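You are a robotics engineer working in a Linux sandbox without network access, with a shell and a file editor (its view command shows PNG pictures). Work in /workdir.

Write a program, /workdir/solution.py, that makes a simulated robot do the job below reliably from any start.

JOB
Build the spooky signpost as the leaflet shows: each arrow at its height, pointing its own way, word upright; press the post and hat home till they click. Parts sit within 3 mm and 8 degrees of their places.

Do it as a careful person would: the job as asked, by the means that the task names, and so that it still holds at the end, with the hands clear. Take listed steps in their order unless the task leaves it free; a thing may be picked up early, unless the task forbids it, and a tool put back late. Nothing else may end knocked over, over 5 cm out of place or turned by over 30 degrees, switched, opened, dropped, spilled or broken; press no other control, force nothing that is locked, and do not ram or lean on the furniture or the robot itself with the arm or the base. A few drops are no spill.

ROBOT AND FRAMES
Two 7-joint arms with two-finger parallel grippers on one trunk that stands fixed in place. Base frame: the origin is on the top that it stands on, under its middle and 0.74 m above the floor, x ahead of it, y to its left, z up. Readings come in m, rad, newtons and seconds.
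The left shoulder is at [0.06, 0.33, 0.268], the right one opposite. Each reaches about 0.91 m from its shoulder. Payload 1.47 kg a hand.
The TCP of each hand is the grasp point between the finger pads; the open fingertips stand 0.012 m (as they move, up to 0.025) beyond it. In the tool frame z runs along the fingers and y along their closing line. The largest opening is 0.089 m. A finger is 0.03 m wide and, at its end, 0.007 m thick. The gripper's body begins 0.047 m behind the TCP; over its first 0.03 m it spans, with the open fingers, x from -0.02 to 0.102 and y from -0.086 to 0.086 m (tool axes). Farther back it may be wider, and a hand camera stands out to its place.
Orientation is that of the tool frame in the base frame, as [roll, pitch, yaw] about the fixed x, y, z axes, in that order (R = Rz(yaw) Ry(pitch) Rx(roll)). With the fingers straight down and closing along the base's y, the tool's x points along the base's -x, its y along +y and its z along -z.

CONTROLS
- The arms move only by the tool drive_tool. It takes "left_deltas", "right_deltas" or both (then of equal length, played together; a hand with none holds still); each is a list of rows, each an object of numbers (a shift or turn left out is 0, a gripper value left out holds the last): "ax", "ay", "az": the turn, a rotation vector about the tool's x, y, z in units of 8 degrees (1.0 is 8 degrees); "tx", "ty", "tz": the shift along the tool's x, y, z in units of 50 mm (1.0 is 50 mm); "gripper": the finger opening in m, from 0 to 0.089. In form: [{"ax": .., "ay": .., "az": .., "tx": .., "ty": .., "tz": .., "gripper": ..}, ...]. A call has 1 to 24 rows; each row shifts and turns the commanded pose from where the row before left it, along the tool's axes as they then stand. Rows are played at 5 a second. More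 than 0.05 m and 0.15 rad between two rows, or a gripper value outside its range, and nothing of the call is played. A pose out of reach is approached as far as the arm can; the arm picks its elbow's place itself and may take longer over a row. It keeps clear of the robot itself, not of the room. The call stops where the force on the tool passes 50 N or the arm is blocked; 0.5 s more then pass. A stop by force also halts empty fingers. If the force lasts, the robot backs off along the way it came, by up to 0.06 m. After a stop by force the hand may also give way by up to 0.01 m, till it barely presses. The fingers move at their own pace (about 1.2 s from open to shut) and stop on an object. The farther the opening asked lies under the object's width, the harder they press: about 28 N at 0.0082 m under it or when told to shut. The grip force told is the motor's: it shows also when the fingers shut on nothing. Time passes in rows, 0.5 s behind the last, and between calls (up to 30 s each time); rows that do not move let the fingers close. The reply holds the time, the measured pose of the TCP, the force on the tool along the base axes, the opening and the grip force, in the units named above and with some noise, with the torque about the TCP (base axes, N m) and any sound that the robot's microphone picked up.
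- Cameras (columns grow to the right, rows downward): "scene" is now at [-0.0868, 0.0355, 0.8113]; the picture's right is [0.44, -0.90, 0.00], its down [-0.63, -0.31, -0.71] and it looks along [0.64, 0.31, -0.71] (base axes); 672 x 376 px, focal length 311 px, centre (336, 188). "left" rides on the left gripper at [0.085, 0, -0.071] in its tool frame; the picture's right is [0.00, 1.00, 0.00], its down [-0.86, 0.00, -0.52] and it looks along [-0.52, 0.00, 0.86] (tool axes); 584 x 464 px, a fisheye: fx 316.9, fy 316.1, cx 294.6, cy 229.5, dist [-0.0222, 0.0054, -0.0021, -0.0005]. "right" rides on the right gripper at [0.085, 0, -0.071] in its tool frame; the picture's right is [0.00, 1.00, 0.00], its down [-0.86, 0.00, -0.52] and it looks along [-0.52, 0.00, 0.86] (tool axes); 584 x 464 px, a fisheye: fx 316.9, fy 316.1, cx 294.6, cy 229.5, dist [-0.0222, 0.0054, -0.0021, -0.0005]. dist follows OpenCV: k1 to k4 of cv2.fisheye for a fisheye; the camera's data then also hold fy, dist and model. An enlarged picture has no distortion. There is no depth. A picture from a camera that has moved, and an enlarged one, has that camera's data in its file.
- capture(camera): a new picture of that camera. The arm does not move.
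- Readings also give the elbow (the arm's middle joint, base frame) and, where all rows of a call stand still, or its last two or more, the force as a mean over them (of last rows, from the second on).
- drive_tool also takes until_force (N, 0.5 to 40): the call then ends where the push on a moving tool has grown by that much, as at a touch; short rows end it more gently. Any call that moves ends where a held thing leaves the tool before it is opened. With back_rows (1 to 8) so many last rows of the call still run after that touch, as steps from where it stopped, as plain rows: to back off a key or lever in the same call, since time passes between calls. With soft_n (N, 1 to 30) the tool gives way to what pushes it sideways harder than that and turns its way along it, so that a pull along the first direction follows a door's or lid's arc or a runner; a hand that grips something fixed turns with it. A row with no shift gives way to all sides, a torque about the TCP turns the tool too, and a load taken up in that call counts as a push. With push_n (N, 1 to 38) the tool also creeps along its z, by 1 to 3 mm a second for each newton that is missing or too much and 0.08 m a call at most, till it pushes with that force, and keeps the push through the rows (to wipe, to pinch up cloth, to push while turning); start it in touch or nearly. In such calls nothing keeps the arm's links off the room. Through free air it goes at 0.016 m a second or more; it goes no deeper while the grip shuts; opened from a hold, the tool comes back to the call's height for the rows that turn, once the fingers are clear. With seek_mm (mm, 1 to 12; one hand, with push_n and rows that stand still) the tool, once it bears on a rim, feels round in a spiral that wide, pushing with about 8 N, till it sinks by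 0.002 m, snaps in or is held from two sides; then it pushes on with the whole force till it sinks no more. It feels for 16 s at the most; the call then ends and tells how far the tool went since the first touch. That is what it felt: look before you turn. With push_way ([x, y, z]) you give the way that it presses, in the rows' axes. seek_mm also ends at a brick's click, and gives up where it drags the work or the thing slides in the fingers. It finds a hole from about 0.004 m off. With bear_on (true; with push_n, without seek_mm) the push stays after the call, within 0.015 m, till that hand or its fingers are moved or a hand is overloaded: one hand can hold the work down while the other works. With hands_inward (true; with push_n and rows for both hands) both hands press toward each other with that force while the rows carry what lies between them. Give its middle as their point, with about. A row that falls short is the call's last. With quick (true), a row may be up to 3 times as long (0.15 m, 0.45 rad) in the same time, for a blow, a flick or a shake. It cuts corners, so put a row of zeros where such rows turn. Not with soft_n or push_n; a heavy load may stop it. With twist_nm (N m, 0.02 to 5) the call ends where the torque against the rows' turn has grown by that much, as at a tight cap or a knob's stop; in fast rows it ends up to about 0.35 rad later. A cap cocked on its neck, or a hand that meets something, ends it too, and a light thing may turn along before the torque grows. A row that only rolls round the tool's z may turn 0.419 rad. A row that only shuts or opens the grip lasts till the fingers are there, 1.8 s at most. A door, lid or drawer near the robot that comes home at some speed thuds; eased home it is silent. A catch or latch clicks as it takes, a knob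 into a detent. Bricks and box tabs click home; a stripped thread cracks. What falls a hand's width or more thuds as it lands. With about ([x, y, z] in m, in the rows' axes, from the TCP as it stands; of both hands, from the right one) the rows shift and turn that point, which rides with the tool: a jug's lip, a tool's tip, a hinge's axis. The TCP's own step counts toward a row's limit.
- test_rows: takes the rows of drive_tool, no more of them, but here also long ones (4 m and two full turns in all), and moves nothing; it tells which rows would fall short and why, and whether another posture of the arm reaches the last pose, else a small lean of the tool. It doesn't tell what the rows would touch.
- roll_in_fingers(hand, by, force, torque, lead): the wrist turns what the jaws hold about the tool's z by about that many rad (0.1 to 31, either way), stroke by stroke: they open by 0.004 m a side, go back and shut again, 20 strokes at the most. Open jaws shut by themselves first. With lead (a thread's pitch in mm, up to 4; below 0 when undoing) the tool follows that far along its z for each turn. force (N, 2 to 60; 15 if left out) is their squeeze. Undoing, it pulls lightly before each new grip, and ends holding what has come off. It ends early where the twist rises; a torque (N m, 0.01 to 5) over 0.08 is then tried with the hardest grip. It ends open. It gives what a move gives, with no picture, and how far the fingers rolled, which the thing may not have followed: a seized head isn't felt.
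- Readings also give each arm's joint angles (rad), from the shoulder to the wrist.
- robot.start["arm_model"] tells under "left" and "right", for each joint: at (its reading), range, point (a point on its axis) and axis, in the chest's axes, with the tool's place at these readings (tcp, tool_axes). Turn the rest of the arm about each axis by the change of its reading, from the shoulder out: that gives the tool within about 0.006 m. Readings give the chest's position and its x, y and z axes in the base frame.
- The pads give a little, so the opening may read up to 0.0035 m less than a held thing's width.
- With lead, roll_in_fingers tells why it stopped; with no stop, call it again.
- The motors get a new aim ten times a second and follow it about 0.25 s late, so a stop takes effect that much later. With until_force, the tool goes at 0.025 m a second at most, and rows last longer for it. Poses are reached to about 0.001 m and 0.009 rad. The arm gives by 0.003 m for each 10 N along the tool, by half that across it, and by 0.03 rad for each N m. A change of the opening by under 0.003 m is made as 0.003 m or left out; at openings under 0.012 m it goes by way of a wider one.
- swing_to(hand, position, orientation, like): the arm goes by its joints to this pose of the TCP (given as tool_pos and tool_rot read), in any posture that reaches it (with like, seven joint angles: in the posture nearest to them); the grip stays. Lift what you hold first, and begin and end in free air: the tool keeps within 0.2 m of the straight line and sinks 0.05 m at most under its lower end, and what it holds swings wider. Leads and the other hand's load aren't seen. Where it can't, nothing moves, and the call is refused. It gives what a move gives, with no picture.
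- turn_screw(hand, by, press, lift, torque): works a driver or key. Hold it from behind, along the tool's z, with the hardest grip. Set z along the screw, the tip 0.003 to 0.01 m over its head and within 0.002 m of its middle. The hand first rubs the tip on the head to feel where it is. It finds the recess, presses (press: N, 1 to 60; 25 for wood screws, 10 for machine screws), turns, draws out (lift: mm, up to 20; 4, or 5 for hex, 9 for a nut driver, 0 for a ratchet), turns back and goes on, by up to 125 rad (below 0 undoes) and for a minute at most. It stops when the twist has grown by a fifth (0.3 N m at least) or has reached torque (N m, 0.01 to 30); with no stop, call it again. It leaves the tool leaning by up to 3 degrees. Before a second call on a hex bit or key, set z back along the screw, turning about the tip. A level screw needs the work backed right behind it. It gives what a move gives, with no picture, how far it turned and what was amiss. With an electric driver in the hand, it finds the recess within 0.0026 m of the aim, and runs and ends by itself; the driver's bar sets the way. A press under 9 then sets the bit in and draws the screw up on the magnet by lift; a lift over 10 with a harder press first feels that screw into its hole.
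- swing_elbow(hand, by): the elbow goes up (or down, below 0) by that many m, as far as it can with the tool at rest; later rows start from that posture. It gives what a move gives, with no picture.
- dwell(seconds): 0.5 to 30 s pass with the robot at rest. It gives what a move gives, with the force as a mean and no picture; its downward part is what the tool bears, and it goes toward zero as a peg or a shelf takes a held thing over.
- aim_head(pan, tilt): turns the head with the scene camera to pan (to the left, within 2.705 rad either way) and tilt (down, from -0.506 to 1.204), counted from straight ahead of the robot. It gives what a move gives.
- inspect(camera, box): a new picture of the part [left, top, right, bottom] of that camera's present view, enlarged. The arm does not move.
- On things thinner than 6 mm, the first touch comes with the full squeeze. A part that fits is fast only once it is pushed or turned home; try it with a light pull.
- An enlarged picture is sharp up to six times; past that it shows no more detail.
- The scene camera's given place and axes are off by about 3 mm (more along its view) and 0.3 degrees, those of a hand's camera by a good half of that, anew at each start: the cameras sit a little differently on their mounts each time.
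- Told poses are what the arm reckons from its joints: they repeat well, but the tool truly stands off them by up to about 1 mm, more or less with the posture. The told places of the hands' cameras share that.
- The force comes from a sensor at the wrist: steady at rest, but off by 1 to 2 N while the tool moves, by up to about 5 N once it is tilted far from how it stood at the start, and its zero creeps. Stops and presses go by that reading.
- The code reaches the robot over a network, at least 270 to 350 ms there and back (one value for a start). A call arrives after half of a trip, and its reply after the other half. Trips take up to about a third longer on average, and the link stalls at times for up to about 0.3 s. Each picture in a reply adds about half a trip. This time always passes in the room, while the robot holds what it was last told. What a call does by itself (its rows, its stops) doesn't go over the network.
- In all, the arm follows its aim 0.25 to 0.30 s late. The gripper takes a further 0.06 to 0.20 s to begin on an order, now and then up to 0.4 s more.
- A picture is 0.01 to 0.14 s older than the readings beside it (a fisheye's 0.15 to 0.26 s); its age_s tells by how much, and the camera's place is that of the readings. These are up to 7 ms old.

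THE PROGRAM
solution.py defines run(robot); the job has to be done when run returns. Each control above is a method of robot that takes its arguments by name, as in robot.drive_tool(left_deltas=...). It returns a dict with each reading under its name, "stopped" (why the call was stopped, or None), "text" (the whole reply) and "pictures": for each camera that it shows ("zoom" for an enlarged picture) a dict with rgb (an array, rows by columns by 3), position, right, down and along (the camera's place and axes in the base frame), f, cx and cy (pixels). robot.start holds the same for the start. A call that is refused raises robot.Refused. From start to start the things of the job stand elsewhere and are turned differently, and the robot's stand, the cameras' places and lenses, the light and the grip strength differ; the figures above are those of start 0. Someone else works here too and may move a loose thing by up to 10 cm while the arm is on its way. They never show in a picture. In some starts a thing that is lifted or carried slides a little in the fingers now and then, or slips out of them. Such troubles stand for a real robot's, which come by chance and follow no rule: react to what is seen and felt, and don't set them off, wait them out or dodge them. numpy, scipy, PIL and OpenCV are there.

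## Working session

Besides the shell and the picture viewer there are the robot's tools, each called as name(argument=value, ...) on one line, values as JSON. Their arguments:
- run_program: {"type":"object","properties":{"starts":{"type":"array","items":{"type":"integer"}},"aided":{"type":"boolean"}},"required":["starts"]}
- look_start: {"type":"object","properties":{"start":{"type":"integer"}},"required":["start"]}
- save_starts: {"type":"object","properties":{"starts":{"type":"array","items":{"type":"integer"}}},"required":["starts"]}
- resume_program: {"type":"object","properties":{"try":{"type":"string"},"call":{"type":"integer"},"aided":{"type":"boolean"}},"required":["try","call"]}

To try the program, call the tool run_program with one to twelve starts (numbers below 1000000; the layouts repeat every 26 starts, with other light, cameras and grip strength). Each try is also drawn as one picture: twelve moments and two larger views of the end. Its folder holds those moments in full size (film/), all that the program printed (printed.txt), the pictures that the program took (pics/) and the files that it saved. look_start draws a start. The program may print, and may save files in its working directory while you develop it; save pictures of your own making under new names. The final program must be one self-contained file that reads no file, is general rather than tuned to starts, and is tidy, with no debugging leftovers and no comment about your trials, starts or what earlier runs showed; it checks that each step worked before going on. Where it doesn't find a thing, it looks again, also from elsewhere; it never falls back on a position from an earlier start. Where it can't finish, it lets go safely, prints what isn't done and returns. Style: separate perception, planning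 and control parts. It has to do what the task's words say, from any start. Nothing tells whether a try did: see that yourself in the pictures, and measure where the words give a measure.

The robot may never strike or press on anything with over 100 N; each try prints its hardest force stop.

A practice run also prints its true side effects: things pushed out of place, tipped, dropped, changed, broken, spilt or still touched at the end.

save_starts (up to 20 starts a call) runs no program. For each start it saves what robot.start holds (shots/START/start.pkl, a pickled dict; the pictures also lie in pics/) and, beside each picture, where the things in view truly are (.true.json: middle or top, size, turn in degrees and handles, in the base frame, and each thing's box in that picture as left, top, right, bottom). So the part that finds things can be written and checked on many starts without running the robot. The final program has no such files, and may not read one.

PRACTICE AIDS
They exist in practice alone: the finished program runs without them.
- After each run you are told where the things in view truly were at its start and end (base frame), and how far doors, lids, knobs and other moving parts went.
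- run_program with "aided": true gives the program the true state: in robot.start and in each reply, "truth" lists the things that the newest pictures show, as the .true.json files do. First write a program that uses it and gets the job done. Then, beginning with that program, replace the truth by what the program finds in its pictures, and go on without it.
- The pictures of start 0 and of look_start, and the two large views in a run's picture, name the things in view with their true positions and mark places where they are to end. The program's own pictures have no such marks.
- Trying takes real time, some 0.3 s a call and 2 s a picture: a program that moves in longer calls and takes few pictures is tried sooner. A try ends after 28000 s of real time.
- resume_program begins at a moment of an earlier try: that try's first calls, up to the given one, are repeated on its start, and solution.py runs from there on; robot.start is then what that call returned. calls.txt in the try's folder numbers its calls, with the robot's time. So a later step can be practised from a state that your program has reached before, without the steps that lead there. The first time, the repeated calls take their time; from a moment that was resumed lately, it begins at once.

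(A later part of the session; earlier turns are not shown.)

```bash
cd /workdir && ls -la . src && cat build.sh && cat src/10_head.py src/20_kit.py
```

```text
.:
total 252
drwxr-xr-x  8 agent agent  4096 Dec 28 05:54 .
drwxr-xr-x 22 root  root   4096 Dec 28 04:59 ..
-rwxr-xr-x  1 agent agent   119 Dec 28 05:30 build.sh
-rw-r--r--  1 agent agent  1959 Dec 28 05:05 cam.py
-rw-r--r--  1 agent agent  2006 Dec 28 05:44 col.py
-rw-r--r--  1 agent agent  1921 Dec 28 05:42 dev_collect.py
-rw-r--r--  1 agent agent  4760 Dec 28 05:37 dims.py
-rw-r--r--  1 agent agent  3958 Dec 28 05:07 lib0.py
-rw-r--r--  1 agent agent  2506 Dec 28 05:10 meas.py
-rw-r--r--  1 agent agent   623 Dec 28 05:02 mont.py
-rw-r--r--  1 agent agent  1241 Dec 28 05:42 off.py
drwxr-xr-x  2 agent agent  4096 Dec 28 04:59 pics
drwxr-xr-x 23 agent agent  4096 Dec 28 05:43 runs
drwxr-xr-x 28 agent agent  4096 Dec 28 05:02 shots
-rw-r--r--  1 agent agent 61592 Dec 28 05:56 sol.py
-rw-r--r--  1 agent agent 61592 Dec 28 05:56 solution.py
drwxr-xr-x  2 agent agent  4096 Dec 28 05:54 src
drwxr-xr-x  3 agent agent  4096 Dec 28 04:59 start0
-rw-r--r--  1 agent agent   667 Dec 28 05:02 summ.py
-rw-r--r--  1 agent agent 34021 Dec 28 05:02 summ.txt
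-rw-r--r--  1 agent agent  1764 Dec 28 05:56 t_plan.py
-rw-r--r--  1 agent agent  1637 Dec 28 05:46 t_survey.py
drwxr-xr-x  2 agent agent  4096 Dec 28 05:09 v

src:
total 84
drwxr-xr-x 2 agent agent  4096 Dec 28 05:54 .
drwxr-xr-x 8 agent agent  4096 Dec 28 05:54 ..
-rw-r--r-- 1 agent agent  7087 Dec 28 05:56 10_head.py
-rw-r--r-- 1 agent agent  9423 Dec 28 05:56 20_kit.py
-rw-r--r-- 1 agent agent 11822 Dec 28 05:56 30_camera.py
-rw-r--r-- 1 agent agent 10114 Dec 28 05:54 40_survey.py
-rw-r--r-- 1 agent agent  8515 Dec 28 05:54 50_space.py
-rw-r--r-- 1 agent agent  9799 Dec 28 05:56 60_grips.py
-rw-r--r-- 1 agent agent  4832 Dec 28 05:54 70_control.py
#!/bin/bash
cd /workdir; cat src/*.py > sol.py; cp sol.py solution.py
if [ -n "$1" ]; then cat "$@" >> solution.py; fi
"""Builds the spooky signpost with the left arm.

Parts of this file:
  geometry     poses and shapes
  the kit      the parts' dimensions and the leaflet's steps
  perception   finds parts in the hand camera's pictures and fits their shapes to the edges
  planning     reach, clearances, grips and paths
  control      moves, guarded moves and the gripper
  the job      fetches, fits and checks one part after the other

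Poses are 4 x 4 matrices in the base frame and lengths are metres, but shapes are written in millimetres.
"""
import functools
import itertools
import math
from dataclasses import dataclass

import cv2
import numpy as np
from scipy.spatial import cKDTree
from scipy.spatial.transform import Rotation

MM = 0.001
DEG = math.pi / 180
X, Y, Z = np.eye(3)


# ======================================================================================== geometry

def pose(position=(0, 0, 0), turn=(0, 0, 0)):
    """The pose with this position and this rotation vector."""
    result = np.eye(4)
    result[:3, :3] = Rotation.from_rotvec(turn).as_matrix()
    result[:3, 3] = position
    return result


def frame(position, x_axis, z_axis):
    """The pose with this z axis and with its x axis as near as may be to the given one."""
    z_axis = unit(z_axis)
    y_axis = unit(np.cross(z_axis, x_axis))
    result = np.eye(4)
    result[:3] = np.column_stack([np.cross(y_axis, z_axis), y_axis, z_axis, position])
    return result


def unit(vectors):
    vectors = np.asarray(vectors, float)
    return vectors / (np.linalg.norm(vectors, axis=-1, keepdims=True) + 1e-12)


def inverse(a):
    result = np.eye(4)
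    result[:3, :3] = a[:3, :3].T
    result[:3, 3] = -a[:3, :3].T @ a[:3, 3]
    return result


def apply(a, points):
    return np.asarray(points) @ a[:3, :3].T + a[:3, 3]


def shifted(a, shift):
    result = a.copy()
    result[:3, 3] += shift
    return result


def turned(a, turn, pivot):
    """The pose turned by a rotation vector about a point, both given in the outer frame."""
    return pose(pivot, turn) @ shifted(a, -np.asarray(pivot))


def turn_between(a, b):
    """The rotation vector, in the axes of a, that leads from a to b."""
    return Rotation.from_matrix(a[:3, :3].T @ b[:3, :3]).as_rotvec()


def swing(a, b):
    """The shortest rotation vector that takes direction a to direction b."""
    return unit(np.cross(a, b)) * angle(a, b)


def angle(a, b):
    return math.acos(np.clip(unit(a) @ unit(b), -1, 1))


def distance(a, b):
    return float(np.linalg.norm(a[:3, 3] - b[:3, 3]))


def dot(a, b):
    return np.sum(a * b, -1)


def wrap(turn):
    return (turn + math.pi) % (2 * math.pi) - math.pi


def boxy(*sections, at=(0, 0)):
    """A skin through rectangles, each given as (half length, half width, height)."""
    corners = ((1, 1), (-1, 1), (-1, -1), (1, -1))
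    return np.array([[(at[0] + i * a, at[1] + j * b, z) for i, j in corners] for a, b, z in sections], float)


def square(*profile, at=(0, 0)):
    """A skin through squares, each given as (half side, height)."""
    return boxy(*[(half, half, z) for half, z in profile], at=at)


def rounded(*profile, at=(0, 0), sides=32, grooves=0.0):
    """A skin through circles, each given as (radius, height), with eight grooves so deep a share of the radius."""
    turns = np.arange(sides) * 2 * math.pi / sides
    circle = np.column_stack([np.cos(turns), np.sin(turns)]) * (1 - grooves * (1 - np.abs(np.sin(4 * turns))))[:, None]
    return np.array([np.column_stack([at + radius * circle, np.full(sides, z)]) for radius, z in profile])


def plate(corners, half_thickness):
    """The skin of an upright plate with these (x, z) corners, listed clockwise."""
    corners = np.array(corners, float)
    middle = np.tile(corners.mean(0), (len(corners), 1))
    layers = ((middle, -1), (corners, -1), (corners, 1), (middle, 1))
    return np.array([[(x, side * half_thickness, z) for x, z in layer] for layer, side in layers])


class Shape:
    """A solid made of skins, with points along its edges (for vision) and on its faces (for clearances).

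    A skin runs from the bottom outward, upward and inward; where it ends as it began, it is a ring.
    rough tells by how much the real thing may differ from the skins.
    """

    def __init__(self, *skins, edge_step=0.8, face_step=2.5, rough=0.3, round_=False):
        self.rough, self.round = rough * MM, round_
        quads, normals, rows = [], [], []
        for skin in skins:
            ahead = np.roll(skin, -1, 1)
            quad = np.stack([skin[:-1], ahead[:-1], ahead[1:], skin[1:]], 2)
            normal = unit(np.cross(quad[:, :, 2] - quad[:, :, 0], quad[:, :, 3] - quad[:, :, 1]))
            quads.append(quad.reshape(-1, 4, 3))
            normals.append(normal.reshape(-1, 3))
            joined = [(other.min((0, 1)) - 0.1, other.max((0, 1)) + 0.1) for other in skins if other is not skin]
            rows += [row for row in self._edges(skin, normal, edge_step)
                     if not any(np.all((low < row[0] / MM) & (row[0] / MM < high)) for low, high in joined)]
        self.quads, self.normals = np.concatenate(quads) * MM, np.concatenate(normals)
        self.edge_points, self.edge_ways, self.left_normals, self.right_normals = np.array(rows).transpose(1, 0, 2)
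        self.creased = np.sum(self.left_normals * self.right_normals, 1) < math.cos(50 * DEG)
        self.cloud, self.cloud_normals = self._cover(face_step * MM)
        self.low, self.high = self.cloud.min(0), self.cloud.max(0)
        self.middle = (self.low + self.high) / 2
        self.long = np.max(self.high - self.low) > 0.08

    @staticmethod
    def _edges(skin, normal, step):
        """Rows of (point, direction, the normals of the two faces) along a skin's edges."""
        for i, j in np.ndindex(normal.shape[:2]):
            edges = [(skin[i + 1, j], normal[i, j - 1])]
            if i > 0 or np.allclose(skin[0], skin[-1]):
                edges.append((skin[i, (j + 1) % skin.shape[1]], normal[i - 1, j]))
            for end, beside in edges:
                if normal[i, j] @ beside < 0.9999:
                    way = end - skin[i, j]
                    count = max(1, round(np.linalg.norm(way) / step))
                    for k in range(count):
                        yield (skin[i, j] + way * (k + 0.5) / count) * MM, unit(way), normal[i, j], beside

    def _cover(self, step):
        points, normals = [], []
        for (a, b, c, d), normal in zip(self.quads, self.normals):
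            across = np.linspace(0, 1, 2 + int(max(np.linalg.norm(b - a), np.linalg.norm(c - d)) / step))
            along = np.linspace(0, 1, 2 + int(np.linalg.norm(d - a) / step))
            s, t = (grid.reshape(-1, 1) for grid in np.meshgrid(across, along))
            points.append((a + (b - a) * s) * (1 - t) + (d + (c - d) * s) * t)
            normals.append(np.tile(normal, (len(s), 1)))
        points, normals = np.concatenate(points), np.concatenate(normals)
        _, kept = np.unique(np.round(points / (step / 2)), axis=0, return_index=True)
        return points[kept], normals[kept]


# ========================================================================================= the kit

MAT_TOP, BASE_TOP = 6 * MM, 28 * MM
MAT_LOW, MAT_HIGH = np.array([-230, -200]) * MM, np.array([230, 320]) * MM
HOLDER = pose(np.array([-120, 75, 6]) * MM)
FITTINGS = (np.concatenate([boxy((0, 0, 7), (210, 1.5, 7), at=(0, 124)), boxy((210, 1.5, 271), (0, 0, 271), at=(0, 263))]),
            square((12.5, 6), (12.5, 22), (6.4, 22), (6.4, 6), at=(-120, 75)))

BOARD_FITTINGS = Shape(*FITTINGS, edge_step=50, face_step=6)
BOARD = Shape(boxy((0, 0, 0), (230, 260, 0), (230, 260, 6), (0, 0, 6), at=(0, 60)), *FITTINGS,
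              edge_step=4, face_step=50, rough=2)
BASE = Shape(boxy((0, 0, 0), (66, 49, 0), (66, 49, 21.8), (6.3, 6.3, 21.8), (6.3, 6.3, 8), (0, 0, 8)),
             rounded((3, 21.8), (3, 28.1), (2, 28.8), (0, 28.8), at=(38, -24), sides=16), face_step=5)
POST = Shape(square((0, 0), (6, 0), (6, 50), (11, 50), (11, 57.7), (6, 57.7), (6, 173), (3.5, 178), (0, 178)))
ARROW = Shape(square((6.4, 0), (11.85, 0), (11.85, 20), (6.4, 20), (6.4, 0)),
              plate([(11.85, 0), (11.85, 20), (67.8, 20), (79.7, 10.2), (79.7, 9.8), (67.8, 0)], 2.4))
RING = Shape(rounded((9.55, 0), (12.9, 0), (13.5, 0.45), (13.5, 9.55), (12.9, 10), (9.55, 10), (8.95, 9.55),
                     (8.95, 0.45), (9.55, 0)), round_=True)
HAT = Shape(rounded((0, 12), (8.75, 12), (8.75, 0), (23, 0), (23, 1.35), (12.95, 1.35), (12.95, 12.8), (1, 52), (0, 52)),
            rough=0.4, round_=True)
PUMPKIN = Shape(rounded((0, 8), (3.4, 8), (3.4, 0), (10.2, 0), (12.4, 2.5), (13.65, 6), (13.9, 10), (12.95, 14),
                        (10.7, 17.5), (6.1, 20.1), (2.6, 19.7), (2, 22.5), (2.1, 24.7), (0, 24.7),
                        sides=48, grooves=0.055), rough=0.6)


@dataclass
class Pinch:
    """Where a part can be gripped, in millimetres: the middle and half sizes of what the pads touch."""
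    middle: tuple
    half_size: tuple
    axis: np.ndarray
    width: float
    cost: float = 0.0


@dataclass(eq=False)
class Kind:
    """How a part is handled.

    symmetry    how many turns about its axis leave it the same
    rests       the turns in which it can lie on a level top, upright first
    layovers    (turn, cost) in which it may be put down to be taken anew; a small tilt rights itself
    """
    shape: Shape
    symmetry: int
    pinches: list
    rests: list
    layovers: list

    @property
    def spins(self):
        return tipped(*np.arange(self.symmetry) * 360 / self.symmetry, axis=Z)

    def headings(self, rest):
        """Turns about the vertical that between them cover the looks of a way of resting."""
        return np.arange(0, 360 / self.symmetry if rest[2, 2] > 0.99 else 360, 15) * DEG


def tipped(*degrees, axis=Y):
    return [pose(turn=axis * amount * DEG) for amount in degrees]


def near_upright(*degrees):
    return [(turn, amount / 8) for amount in (0, *degrees) for turn in tipped(*{amount, -amount})]


BASES = Kind(BASE, 1, [], tipped(0), [])
POSTS = Kind(POST, 4, [Pinch((0, 0, z), (6, 0, 12), Y, 12, cost) for z, cost in ((160, 0), (125, 1), (85, 2))],
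             tipped(0, 92.3, 84.3), [(turn, 0) for turn in tipped(90, -90)])
ARROWS = Kind(ARROW, 1,
              [Pinch((0, 0, 10), (11, 0, 9), Y, 23.7), Pinch((0, 0, 10), (11, 11, 0), Z, 20, 1),
               *(Pinch((x, 0, 10), (10, 0, 9), Y, 4.8, cost) for x, cost in ((34, 0.8), (46, 0.9), (58, 1.1))),
               *(Pinch((x, 0, 10), (10, 2, 0), Z, 20, 1.5) for x in (34, 52))],
              tipped(0, -90) + [pose(turn=Y * 7.9 * DEG) @ side for side in tipped(90, axis=X)],
              near_upright() + [(pose(turn=-Y * 90 * DEG), 6)])
RINGS = Kind(RING, 24, [Pinch((0, 0, 5), (0, 0, 4.5), Y, 27)], tipped(0, 90), near_upright(20, 40))
HATS = Kind(HAT, 24, [Pinch((0, 0, 8), (0, 0, 4.5), Y, 25.9)], tipped(0, 113), near_upright(15, 30, 45))
PUMPKINS = Kind(PUMPKIN, 8, [Pinch((0, 0, 9), (5, 0, 3), Y, 26.7)], tipped(0, 85, 150), near_upright(15, 30, 55, 85))


@dataclass(eq=False)
class Part:
    """A part of the kit.

    seat        where it is to end, in the frame of the base
    entry       how far above its seat it first meets what it goes on or into
    pose        where it was last seen
    """
    name: str
    kind: Kind
    colour: str
    seat: np.ndarray
    entry: float
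    clicks: bool = False
    pose: np.ndarray = None
    done: bool = False

    @property
    def shape(self):
        return self.kind.shape

    @property
    def on_post(self):
        return self.seat[2, 3] > BASE_TOP


POST_FOOT, POST_TOP = 8 * MM, 186 * MM


def leaflet_steps():
    """The parts in the leaflet's order. The base's x runs to the right of its name, its y away from it."""
    def on_post(name, kind, colour, height, pointing=0, clicks=False):
        return Part(name, kind, colour, pose(Z * height * MM, Z * pointing * DEG), POST_TOP - height * MM, clicks)

    return [Part('post', POSTS, 'brown', pose(Z * POST_FOOT), 14 * MM, clicks=True),
            Part('pumpkin', PUMPKINS, 'white', pose(np.array([38, -24, 22]) * MM), 7 * MM),
            on_post('green arrow', ARROWS, 'green', 66, pointing=180),
            on_post('first ring', RINGS, 'tan', 86),
            on_post('purple arrow', ARROWS, 'purple', 96, pointing=-90),
            on_post('second ring', RINGS, 'tan', 116),
            on_post('orange arrow', ARROWS, 'orange', 126, pointing=0),
            on_post('third ring', RINGS, 'tan', 146),
            on_post('yellow arrow', ARROWS, 'yellow', 156, pointing=90),
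            on_post('hat', HATS, 'black', 176, clicks=True)]


class Scene:
    """What is known of the things on the table."""

    def __init__(self):
        self.board = self.base = None
        self.parts = leaflet_steps()
        self.post = self.parts[0]

    def things(self, without=None):
        """(shape, pose) of everything whose place is known."""
        known = [(BOARD_FITTINGS, self.board), (BASE, self.base)] + [(p.shape, p.pose) for p in self.parts if p is not without]
        return [(shape, place) for shape, place in known if place is not None]

    def goal(self, part):
        """Where the part is to end; what goes onto the post follows the post."""
        if part.on_post:
            return self.post.pose @ shifted(part.seat, -Z * POST_FOOT)
        return self.base @ part.seat

    def signpost(self):
        """(shape, pose) of the base and of what has been fitted."""
        return [(BASE, self.base)] + [(part.shape, part.pose) for part in self.parts if part.done]

    def move_signpost(self, motion):
        self.base = motion @ self.base
        for part in self.parts:
            if part.done:
                part.pose = motion @ part.pose

    def ground(self, points, border=0.0):
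        """The height of the table, the mat or the base under these points."""
        height = np.zeros(np.shape(points)[:-1])
        for place, low, high, top in ((self.board, MAT_LOW, MAT_HIGH, MAT_TOP),
                                      (self.base, BASE.low[:2], BASE.high[:2], BASE_TOP)):
            if place is not None:
                local = apply(inverse(place), points)[..., :2]
                height[np.all((local > low - border) & (local < high + border), -1)] = top
        return height

    def resting(self, shape, turn, spot):
        """The pose of a shape that lies turned like this, with its middle over a spot."""
        place = shifted(turn, np.r_[spot[:2], 0] - apply(turn, shape.middle))
        points = apply(place, shape.cloud)
        ground = np.minimum(self.ground(points), max(MAT_TOP, self.ground(apply(place, shape.middle))))
        return shifted(place, Z * np.max(ground - points[:, 2]))

    def leanings(self, shape, place):
        """Poses in which a shape that lies across the mat's edge leans over it."""
        points = apply(place, shape.cloud)
        off = self.ground(points) < MAT_TOP
        if not 0.1 < off.mean() < 1:
            return []
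        outward = points[off].mean(0) - points[~off].mean(0)
        steepest = min(28 * DEG, 22 * MM / np.ptp(points @ unit(outward * (1, 1, 0))))
        middle = apply(place, shape.middle)
        return [self.resting(shape, turned(place, unit(np.cross(Z, outward)) * steepest * share, middle), middle)
                for share in (0.3, 0.55, 0.8, 1)]


def fingertip(opening):
    """How far the fingertips stand beyond the TCP."""
    return -30.3 * MM + math.sqrt((55 * MM) ** 2 - (opening / 2 - 8.5 * MM) ** 2)


WIDE_OPEN = 0.089
BOXES_IN_VIEW = 11


@functools.lru_cache(maxsize=64)
def hand_boxes(opening):
    """The hand as boxes (low corner, high corner) in the tool frame; the camera sees the first BOXES_IN_VIEW."""
    y, tip = opening / 2 / MM, fingertip(opening) / MM
    finger = [((-16, y, tip - 40), (16, y + 7.5, tip - 2.5)),
              ((-13.5, y, tip - 3), (13.5, y + 7.5, tip)),
              ((-9, y + 7, tip - 45), (9, y + 14, tip - 9)),
              ((-14, y + 2, -52), (14, y + 18, tip - 40)),
              ((-9, y + 14, -82), (9, 56 + 0.72 * y, tip - 46))]
    mirrored = [((x0, -y1, z0), (x1, -y0, z1)) for (x0, y0, z0), (x1, y1, z1) in finger]
    body = [((-25, -53, -85), (30, 53, -48)), ((-33, -52, -148), (37, 52, -85)), ((-56, -17, -123), (-30, 17, -84)),
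            ((72, -15, -106), (109, 15, -66)), ((36, -6, -130), (80, 6, -90)), ((-39, -39, -180), (39, 54, -148))]
    return np.array(finger + mirrored + body) * MM
```

```bash
cd /workdir && cat src/30_camera.py src/40_survey.py
```

```text
# ====================================================================================== perception

class Picture:
    """A picture with its camera's pose (x right, y down, z along the view) and the hand as it stood."""

    def __init__(self, rgb, camera, lens, tool=None, opening=0.0):
        self.rgb, self.camera, self.lens, self.tool, self.opening = rgb, camera, lens, tool, opening
        self._slopes, self._fields = None, {}

    @property
    def eye(self):
        return self.camera[:3, 3]

    def project(self, points):
        local = apply(inverse(self.camera), points)
        flat = local[..., :2] / np.maximum(local[..., 2:], 1e-4)
        if 'dist' in self.lens:
            radius = np.linalg.norm(flat, axis=-1, keepdims=True) + 1e-12
            off_axis = np.arctan(radius)
            flat = flat / radius * off_axis * np.polyval([*self.lens['dist'][::-1], 1], off_axis ** 2)
        return flat * (self.lens['f'], self.lens.get('fy', self.lens['f'])) + (self.lens['cx'], self.lens['cy'])

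    def on_plane(self, pixel, point, normal=Z):
        """Where the ray through a pixel of an undistorted picture meets a plane."""
        flat = (np.asarray(pixel, float) - (self.lens['cx'], self.lens['cy'])) / self.lens['f']
        ray = self.camera[:3, :3] @ (*flat, 1)
        return self.eye + ray * ((point - self.eye) @ normal) / (ray @ normal)

    def scale(self, point):
        """Pixels to the metre at a point."""
        return self.lens['f'] / max(apply(inverse(self.camera), point)[2], 0.02)

    def inside(self, pixels, border=3):
        height, width = self.rgb.shape[:2]
        return np.all((pixels >= border) & (pixels < (width - border, height - border)), -1)

    def slopes(self):
        """Each colour's slope to the right and downward, in units of the picture's grain."""
        if self._slopes is None:
            tone = cv2.GaussianBlur(np.sqrt(self.rgb.astype(np.float32) + 6), (0, 0), 1.1)
            right, down = cv2.Sobel(tone, -1, 1, 0) / 8, cv2.Sobel(tone, -1, 0, 1) / 8
            size = np.sqrt(np.sum(right ** 2 + down ** 2, 2))
            grain = max(np.percentile(size[size > 0], 35), 0.012)
            self._slopes = right / grain, down / grain
        return self._slopes

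    def edge_field(self, blur):
        """Strength times cosine and sine of twice the edges' direction, spread over so many pixels."""
        blur = max(1, round(blur))
        if blur not in self._fields:
            right, down = self.slopes()
            xx, yy, xy = np.sum(right * right, 2), np.sum(down * down, 2), np.sum(right * down, 2)
            weight = 1 / (xx + yy + 36)
            self._fields[blur] = [cv2.GaussianBlur(part * weight, (0, 0), blur) for part in (xx - yy, 2 * xy)]
        return self._fields[blur]


@dataclass
class Fit:
    """A part's pose as fitted, with the share of its edges that the pictures confirm."""
    pose: np.ndarray
    score: float = 0.0


def sample(image, pixels):
    pixels = np.asarray(pixels, np.float32)
    return cv2.remap(image, pixels[..., 0], pixels[..., 1], cv2.INTER_LINEAR, borderMode=cv2.BORDER_REPLICATE)


def behind_shape(points, eye, shape, place):
    """Which points the shape hides from the eye."""
    back = inverse(place)
    points, eye = apply(back, points), apply(back, eye)
    quads = shape.quads[np.sum(shape.normals * (eye - shape.quads[:, 0]), 1) > 0] - eye
    normals = np.cross(quads[:, 2] - quads[:, 0], quads[:, 3] - quads[:, 1])
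    fences = np.cross(quads, np.roll(quads, -1, 1))
    rays = points - eye
    within = np.all((rays @ fences.reshape(-1, 3).T).reshape(len(rays), -1, 4) <= 1e-14, 2)
    share = np.sum(normals * quads[:, 0], 1) / np.minimum(rays @ normals.T, -1e-15)
    return np.any(within & (share < 1 - 0.4 * MM / np.linalg.norm(rays, axis=1, keepdims=True)), 1)


def behind_hand(points, picture):
    """Which points the fingers or the gripper's body hide."""
    if picture.tool is None:
        return np.zeros(len(points), bool)
    back = inverse(picture.tool)
    eye = apply(back, picture.eye)
    rays = (apply(back, points) - eye)[:, None] + 1e-12
    boxes = hand_boxes(picture.opening)[:BOXES_IN_VIEW]
    first, second = (boxes[:, 0] - 0.6 * MM - eye) / rays, (boxes[:, 1] + 0.6 * MM - eye) / rays
    enter, leave = np.minimum(first, second).max(2), np.maximum(first, second).min(2)
    return np.any((enter < leave) & (enter > 0) & (enter < 1), 1)


def visible(points, picture, things):
    """Which points the picture shows, with the hand and these (shape, pose) things in the way."""
    shown = picture.inside(picture.project(points)) & ~behind_hand(points, picture)
    for shape, place in things:
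        if shown.any():
            shown[shown] = ~behind_shape(points[shown], picture.eye, shape, place)
    return shown


def outline(picture, shape, place, others=(), most=260):
    """Points (in the shape's frame) on the edges that the picture should show, their pixels and their normals."""
    toward = apply(inverse(place), picture.eye) - shape.edge_points
    left, right = np.sum(toward * shape.left_normals, 1) > 0, np.sum(toward * shape.right_normals, 1) > 0
    chosen = np.flatnonzero((left != right) | (left & right & shape.creased))
    chosen = chosen[picture.inside(picture.project(apply(place, shape.edge_points[chosen])))]
    if len(chosen) > most:
        chosen = chosen[np.linspace(0, len(chosen) - 1, most).astype(int)]
    chosen = chosen[visible(apply(place, shape.edge_points[chosen]), picture, [(shape, place), *others])]
    points = shape.edge_points[chosen]
    pixels = picture.project(apply(place, points))
    way = picture.project(apply(place, points + shape.edge_ways[chosen] * MM)) - pixels
    clear = np.linalg.norm(way, axis=1) > 0.3 * MM * picture.scale(apply(place, shape.middle))
    return points[clear], pixels[clear], unit(way[clear, ::-1] * (1, -1))


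def find_edges(picture, pixels, normals, span):
    """For each pixel, how far along its normal the likeliest edge lies, and how clear (0 to 1) it is."""
    steps = np.arange(-math.ceil(span) - 1, math.ceil(span) + 1.1, 0.5 if span < 8 else 1.0)
    line = pixels[:, None] + steps[:, None] * normals[:, None]
    sideways = (normals[:, ::-1] * (1, -1))[:, None]
    right, down = (sum(sample(slope, line + k * sideways) for k in (-2, 0, 2)) / 3 for slope in picture.slopes())
    across = np.linalg.norm(right * normals[:, None, :1] + down * normals[:, None, 1:], axis=2)
    along = np.linalg.norm(right * sideways[..., :1] + down * sideways[..., 1:], axis=2)
    before, size, after = across[:, :-2], across[:, 1:-1], across[:, 2:]
    peaks = (size >= before) & (size > after) & (size > 1.5 * along[:, 1:-1])
    best = np.argmax(peaks * size ** 2 / (size ** 2 + 25) * size ** 0.25 * np.exp(-(steps[1:-1] / span) ** 2), 1)
    before, size, after, peak = (a[np.arange(len(best)), best] for a in (before, size, after, peaks))
    nudge = np.clip((before - after) / np.minimum(2 * (before - 2 * size + after), -1e-9), -0.5, 0.5)
    return steps[1:-1][best] + nudge * (steps[1] - steps[0]), peak * size ** 4 / (size ** 4 + 2.5 ** 4)


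def edge_terms(picture, shape, place, others, span):
    """A function of (part's pose, camera's pose) that gives the weighted misfits to the edges found."""
    points, pixels, normals = outline(picture, shape, place, others)
    if len(points) == 0:
        return lambda part, camera: np.zeros(0), np.zeros(0)
    offsets, clearness = find_edges(picture, pixels, normals, span)
    found = pixels + offsets[:, None] * normals

    def misfit(part, camera):
        return np.sum((picture.project(apply(picture.camera @ inverse(camera) @ part, points)) - found) * normals, 1)
    return misfit, clearness


def robust_step(misfit, weights, loose, centre, span):
    """The parameters that best cancel the misfits; outliers count little, and a prior draws them to centre."""
    count = len(loose)
    base = misfit(np.zeros(count))
    slopes = np.column_stack([(misfit(np.eye(count)[k] * 1e-5) - base) / 1e-5 for k in range(count)])
    prior, step = np.diag(1 / np.square(loose)), np.zeros(count)
    for width in (span, span / 2, span / 3, span / 4):
        left = base + slopes @ step
        width = max(width, 0.6)
        trust = weights / (1 + (left / width) ** 2) ** 2 / (2 * width) ** 2
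        step = np.linalg.solve(slopes.T @ (slopes * trust[:, None]) + prior, prior @ centre - slopes.T @ (base * trust))
    return step


def nudged(place, pivot, step):
    return shifted(turned(place, step[3:6], pivot), step[:3])


def agreement(pictures, shape, place, others=()):
    """The share of the shape's edges that the pictures show where they should be."""
    hits = []
    for picture in pictures:
        _, pixels, normals = outline(picture, shape, place, others)
        if len(pixels):
            allowed = max(1.2, shape.rough * picture.scale(apply(place, shape.middle)))
            offsets, clearness = find_edges(picture, pixels, normals, 1.5 * allowed)
            hits += list(clearness * np.exp(-(offsets / allowed) ** 4))
    return float(np.sum(hits) / max(len(hits), 30))


def refine(pictures, shape, place, loose, others=(), spans=(7, 5, 3.5, 2.2, 1.5, 1.5), anchor=None):
    """Moves a pose till the shape's edges lie on those in the pictures.

    loose tells how far it may stray from the anchor, along and about the base axes. Spans count in the shape's roughness.
    """
    anchor = place if anchor is None else anchor
    for span in spans:
        pivot = apply(place, shape.middle)
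        pixels = max(2.0, span * shape.rough * pictures[-1].scale(pivot))
        terms = [edge_terms(picture, shape, place, others, pixels) for picture in pictures]
        centre = np.r_[apply(anchor, shape.middle) - pivot, place[:3, :3] @ turn_between(place, anchor)]

        def misfit(step):
            moved = nudged(place, pivot, step)
            return np.concatenate([term(moved, picture.camera) for (term, _), picture in zip(terms, pictures)])
        step = robust_step(misfit, np.concatenate([weights for _, weights in terms]), loose, centre, pixels)
        if shape.round:
            step[3:] -= (step[3:] @ place[:3, 2]) * place[:3, 2]
        place = nudged(place, pivot, step)
    return Fit(place, agreement(pictures, shape, place, others))


def slide(picture, shape, place, reach, others=(), normal=Z):
    """Shifts a pose by up to reach, in the plane with this normal, to where its outline matches best."""
    _, pixels, normals = outline(picture, shape, place, others, most=120)
    if len(pixels) < 12:
        return Fit(place, -1.0)
    middle = apply(place, shape.middle)
    scale = picture.scale(middle)
    blur = max(1.0, 2.3 * shape.rough * scale)
    stride = max(1, round(blur))
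    steps = np.arange(-int(reach * scale / stride), int(reach * scale / stride) + 1) * stride
    shifts = np.stack(np.meshgrid(steps, steps), -1).reshape(-1, 2)
    cosine, sine = (sample(part, pixels[:, None] + shifts) for part in picture.edge_field(blur))
    match = ((normals[:, 0] ** 2 - normals[:, 1] ** 2) @ cosine + (2 * normals[:, 0] * normals[:, 1]) @ sine)
    best = np.argmax(match)
    moved = picture.on_plane(picture.project(middle) + shifts[best], middle, normal)
    return Fit(shifted(place, moved - middle), float(match[best] / max(len(pixels), 30)))


def best_fit(fits):
    return max(fits, key=lambda fit: fit.score)


def locate(pictures, shape, guesses, reach, loose, others=(), normal=Z, tries=3):
    """The best fit that starts from one of the guessed poses, shifted by up to reach."""
    starts = sorted((slide(pictures[-1], shape, guess, reach, others, normal) for guess in guesses),
                    key=lambda fit: -fit.score)
    return best_fit(refine(pictures, shape, start.pose, loose, others) for start in starts[:tries])


def from_above(pictures, place, low, high, sharpness=1500):
    """Pictures from one viewpoint merged into one that looks straight down on a rectangle in a pose's frame.

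    Later pictures cover earlier ones and take over the first one's exposure. Sharpness is in pixels to the metre.
    """
    last = pictures[-1]
    eye = apply(inverse(place), last.eye)
    lens = {'f': sharpness * eye[2], 'cx': (eye[0] - low[0]) * sharpness, 'cy': (high[1] - eye[1]) * sharpness}
    xs, ys = np.meshgrid(np.arange(low[0], high[0], 1 / sharpness), np.arange(high[1], low[1], -1 / sharpness))
    points = apply(place, np.stack([xs, ys, np.zeros_like(xs)], -1))
    first = merged = sample(pictures[0].rgb, pictures[0].project(points)).astype(np.float32)
    for picture in pictures[1:]:
        pixels = picture.project(points)
        share = np.clip(np.minimum(pixels, np.array(picture.rgb.shape[1::-1]) - pixels).min(-1) / 25 - 0.1, 0, 1)
        if share.max() == 1:
            tile = sample(picture.rgb, pixels).astype(np.float32)
            tile *= np.median((first[share == 1] + 1) / (tile[share == 1] + 1), 0)
            merged = merged + (tile - merged) * share[..., None]
    return Picture(merged.clip(0, 255).astype(np.uint8), frame(last.eye, place[:3, 0], -Z), lens, last.tool, last.opening)


def silhouette(picture, things):
    """A mask of the pixels that these (shape, pose) things cover."""
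    mask = np.zeros(picture.rgb.shape[:2], np.uint8)
    for shape, place in things:
        for quad in picture.project(apply(place, shape.quads)):
            cv2.fillConvexPoly(mask, np.round(quad.clip(-9999, 9999)).astype(np.int32), 1)
    return mask > 0


FLAT = np.array([0.01, 0.01, 1e-4, 1e-3, 1e-3, 0.2])
LYING = np.array([0.01, 0.01, 2e-4, 0.03, 0.03, 0.2])
LEANING = np.array([0.01, 0.01, 4e-4, 0.1, 0.1, 0.2])
FREE = np.array([0.01, 0.01, 0.003, 0.2, 0.2, 0.2])


def locate_lying(pictures, scene, shape, guesses, reach, others):
    """The best fit of a part that lies flat or, at the mat's edge, aslant."""
    fit = locate(pictures, shape, guesses, reach, LYING, others, tries=4)
    leanings = scene.leanings(shape, fit.pose)
    return best_fit([fit, locate(pictures, shape, leanings, 5 * MM, LEANING, others)]) if leanings else fit


def find_board(picture):
    """The mat with its leaflet, wherever it lies under the camera."""
    below = pose(picture.eye * (1, 1, 0))
    view = from_above([picture], below, (-0.5, -0.5), (0.5, 0.5), sharpness=600)
    starts = sorted((slide(view, BOARD, below @ pose(turn=Z * turn), 0.3) for turn in np.arange(0, 360, 4) * DEG),
                    key=lambda fit: -fit.score)
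    return locate([view], BOARD, [start.pose for start in starts[:8]], 0.02, FLAT * (9, 9, 1, 1, 1, 1), tries=8)


def calibrate(pictures, base, others):
    """The error of the camera's mount and the base's pose that fit pictures of the base from several sides."""
    told, error = [picture.camera for picture in pictures], np.zeros(6)
    loose = np.r_[[2 * MM] * 3, [0.2 * DEG] * 3, FLAT]
    for span in (4, 2.5, 1.5, 1, 0.6, 0.4, 0.3, 0.3):
        pixels = max(2.0, span * MM * pictures[0].scale(base[:3, 3]))
        terms = [edge_terms(picture, BASE, base, others, pixels) for picture in pictures]

        def misfit(step):
            mount, moved = pose(*(error + step[:6]).reshape(2, 3)), nudged(base, base[:3, 3], step[6:])
            return np.concatenate([term(moved, camera @ mount) for (term, _), camera in zip(terms, told)])
        step = robust_step(misfit, np.concatenate([w for _, w in terms]), loose, np.r_[-error, np.zeros(6)], pixels)
        error, base = error + step[:6], nudged(base, base[:3, 3], step[6:])
        for picture, camera in zip(pictures, told):
            picture.camera = camera @ pose(*error.reshape(2, 3))
    return pose(*error.reshape(2, 3)), Fit(base, min(agreement([picture], BASE, base, others) for picture in pictures))


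# Logarithms of red over green and of blue over green, their leeway, and the least and most brightness; the mat is 0.
COLOURS = {'green': (-0.45, -0.55, 0.3, -1.4, 0.6), 'purple': (0.4, 0.7, 0.35, -1.4, 0.6),
           'orange': (0.62, -0.55, 0.29, -1.4, 0.6), 'yellow': (0.22, -1.05, 0.35, -1.4, 0.6),
           'tan': (0.23, -0.2, 0.16, -0.8, 1.0), 'white': (0.09, -0.02, 0.1, 0.15, 1.2),
           'black': (0.06, 0.07, 0.13, -3.0, -0.5), 'brown': (0.34, -0.24, 0.16, -2.2, -0.45),
           'moss': (-0.11, -0.19, 0.1, -1.4, -0.1)}


class Survey:
    """A picture from above in which things are found by their colour and told by their edges."""

    def __init__(self, picture, scene):
        self.picture, self.scene = picture, scene
        self.scale = picture.scale(scene.board[:3, 3])
        tone = np.log(cv2.GaussianBlur(picture.rgb.astype(np.float32), (0, 0), 0.8) + 4)
        mat = apply(scene.board, np.stack(np.meshgrid(np.linspace(-0.22, 0.22, 40), np.linspace(-0.19, 0.11, 40), MAT_TOP),
                                          -1).reshape(-1, 3))
        tone -= np.median(sample(tone, picture.project(mat[visible(mat, picture, [])])[None])[0], 0)
        self.red, self.blue, self.brightness = tone[..., 0] - tone[..., 1], tone[..., 2] - tone[..., 1], tone.mean(2)

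    def likeness(self, colour):
        red, blue, leeway, darkest, brightest = COLOURS[colour]
        near = np.exp(-(((self.red - red) ** 2 + (self.blue - blue) ** 2) / leeway ** 2) ** 2)
        return (near * (self.brightness > darkest) * (self.brightness < brightest)).astype(np.float32)

    def seeds(self, colour, shape, known):
        """The peaks and pixels of the likeliest patches of a colour that no known thing covers."""
        sizes = np.sort(shape.high - shape.low) * self.scale
        covered = cv2.dilate(silhouette(self.picture, known).astype(np.uint8), np.ones((5, 5))) > 0
        weight = self.likeness(colour) * ~covered
        if colour == 'tan':
            wall = cv2.getStructuringElement(cv2.MORPH_ELLIPSE, (int(8 * MM * self.scale) | 1,) * 2)
            weight *= np.clip(2.5 * cv2.morphologyEx(self.brightness, cv2.MORPH_TOPHAT, wall) - 0.2, 0, 1)
        smooth = cv2.GaussianBlur(weight, (0, 0), 1.5 * MM * self.scale)
        _, patches, facts, _ = cv2.connectedComponentsWithStats((smooth > 0.2).astype(np.uint8))
        weight *= (patches > 0) & (facts[patches, cv2.CC_STAT_AREA] < (3 * sizes[1] * sizes[2] if shape.long else np.inf))
        heap = cv2.GaussianBlur(weight, (0, 0), sizes[1] / 3)
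        while heap.max() > 0.03:
            peak = cv2.minMaxLoc(heap)[3]
            pixels = np.argwhere(weight > 0)
            patch = patches == patches[tuple(pixels[np.argmin(np.linalg.norm(pixels - peak[::-1], axis=1))])]
            yield np.array(peak, float), np.argwhere(patch)[:, ::-1]
            if shape.long:
                heap = cv2.GaussianBlur(np.multiply(weight, ~patch, out=weight), (0, 0), sizes[1] / 3)
            else:
                cv2.circle(heap, peak, int(0.9 * sizes[1]), 0, -1)

    def guesses(self, kind, rest, peak, pixels):
        """Poses in one way of resting that could give this patch."""
        extent = np.ptp(apply(rest, kind.shape.cloud), axis=0)
        level = Z * (MAT_TOP + extent[2] / 2)
        spot, turns = self.picture.on_plane(peak, level), kind.headings(rest)
        if extent[0] > 0.08:
            middle, sides, slope = cv2.minAreaRect(pixels.astype(np.float32))
            slope = slope * DEG + (sides[1] > sides[0]) * math.pi / 2
            spot = self.picture.on_plane(middle, level)
            way = self.picture.on_plane(np.add(middle, (math.cos(slope), math.sin(slope))), level) - spot
            turns = math.atan2(way[1], way[0]) + np.add.outer((0, 180), np.arange(-12, 13, 4)).ravel() * DEG
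        return [self.scene.resting(kind.shape, pose(turn=Z * turn) @ rest, spot) for turn in turns]

    def find(self, kind, colour, known, count=1):
        """Fits of up to so many things of a kind and colour, apart from the known things."""
        shape, likeness, fits = kind.shape, self.likeness(colour), []
        for peak, pixels in itertools.islice(self.seeds(colour, shape, known), count + 4):
            fit = best_fit(Fit(fit.pose, fit.score * (1 if rest is kind.rests[0] else 0.88)) for rest in kind.rests
                           for fit in [locate_lying([self.picture], self.scene, shape,
                                                    self.guesses(kind, rest, peak, pixels), 10 * MM, known)])
            covered = silhouette(self.picture, [(shape, fit.pose)])
            fit.score *= min(1, 2.5 * likeness[covered].sum() / max(covered.sum(), 1))
            if fit.score > 0.4:
                fits.append(fit)
            if len(distinct([fit for fit in fits if fit.score > 0.65], shape)) == count:
                break
        return distinct(fits, shape)[:count]


def distinct(fits, shape):
    """The fits, best first, without those that lie where a better one does."""
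    kept = []
    for fit in sorted(fits, key=lambda fit: -fit.score):
        if all(np.linalg.norm(apply(fit.pose - other.pose, shape.middle)) > 15 * MM for other in kept):
            kept.append(fit)
    return kept


def in_tool_frame(picture):
    local = Picture(picture.rgb, inverse(picture.tool) @ picture.camera, picture.lens, np.eye(4), picture.opening)
    local._slopes = picture.slopes()
    return local


def locate_held(picture, shape, expected):
    """A held part's pose in the tool frame; it may have slid or turned between the pads."""
    view = [in_tool_frame(picture)]
    firm = refine(view, shape, expected, np.array([0.5 * MM, 0.3 * MM, 0.2 * MM, 0.01, 0.01, 0.01]))
    pivot = Z * (fingertip(picture.opening) - 8 * MM)
    turns = (0, -4, 4, -8, 8) if firm.score > 0.7 else np.arange(-45, 46, 1.5 if shape.long else 5)
    guesses = [shifted(turned(expected, Y * turn * DEG, pivot), Z * depth * MM)
               for turn in turns for depth in ((0,) if firm.score > 0.7 else (0, 5))]
    slid = locate(view, shape, guesses, 10 * MM, np.array([5 * MM, 0.5 * MM, 4 * MM, 0.05, 0.2, 0.03]), tries=4)
    return slid if slid.score > firm.score + 0.04 else firm
```

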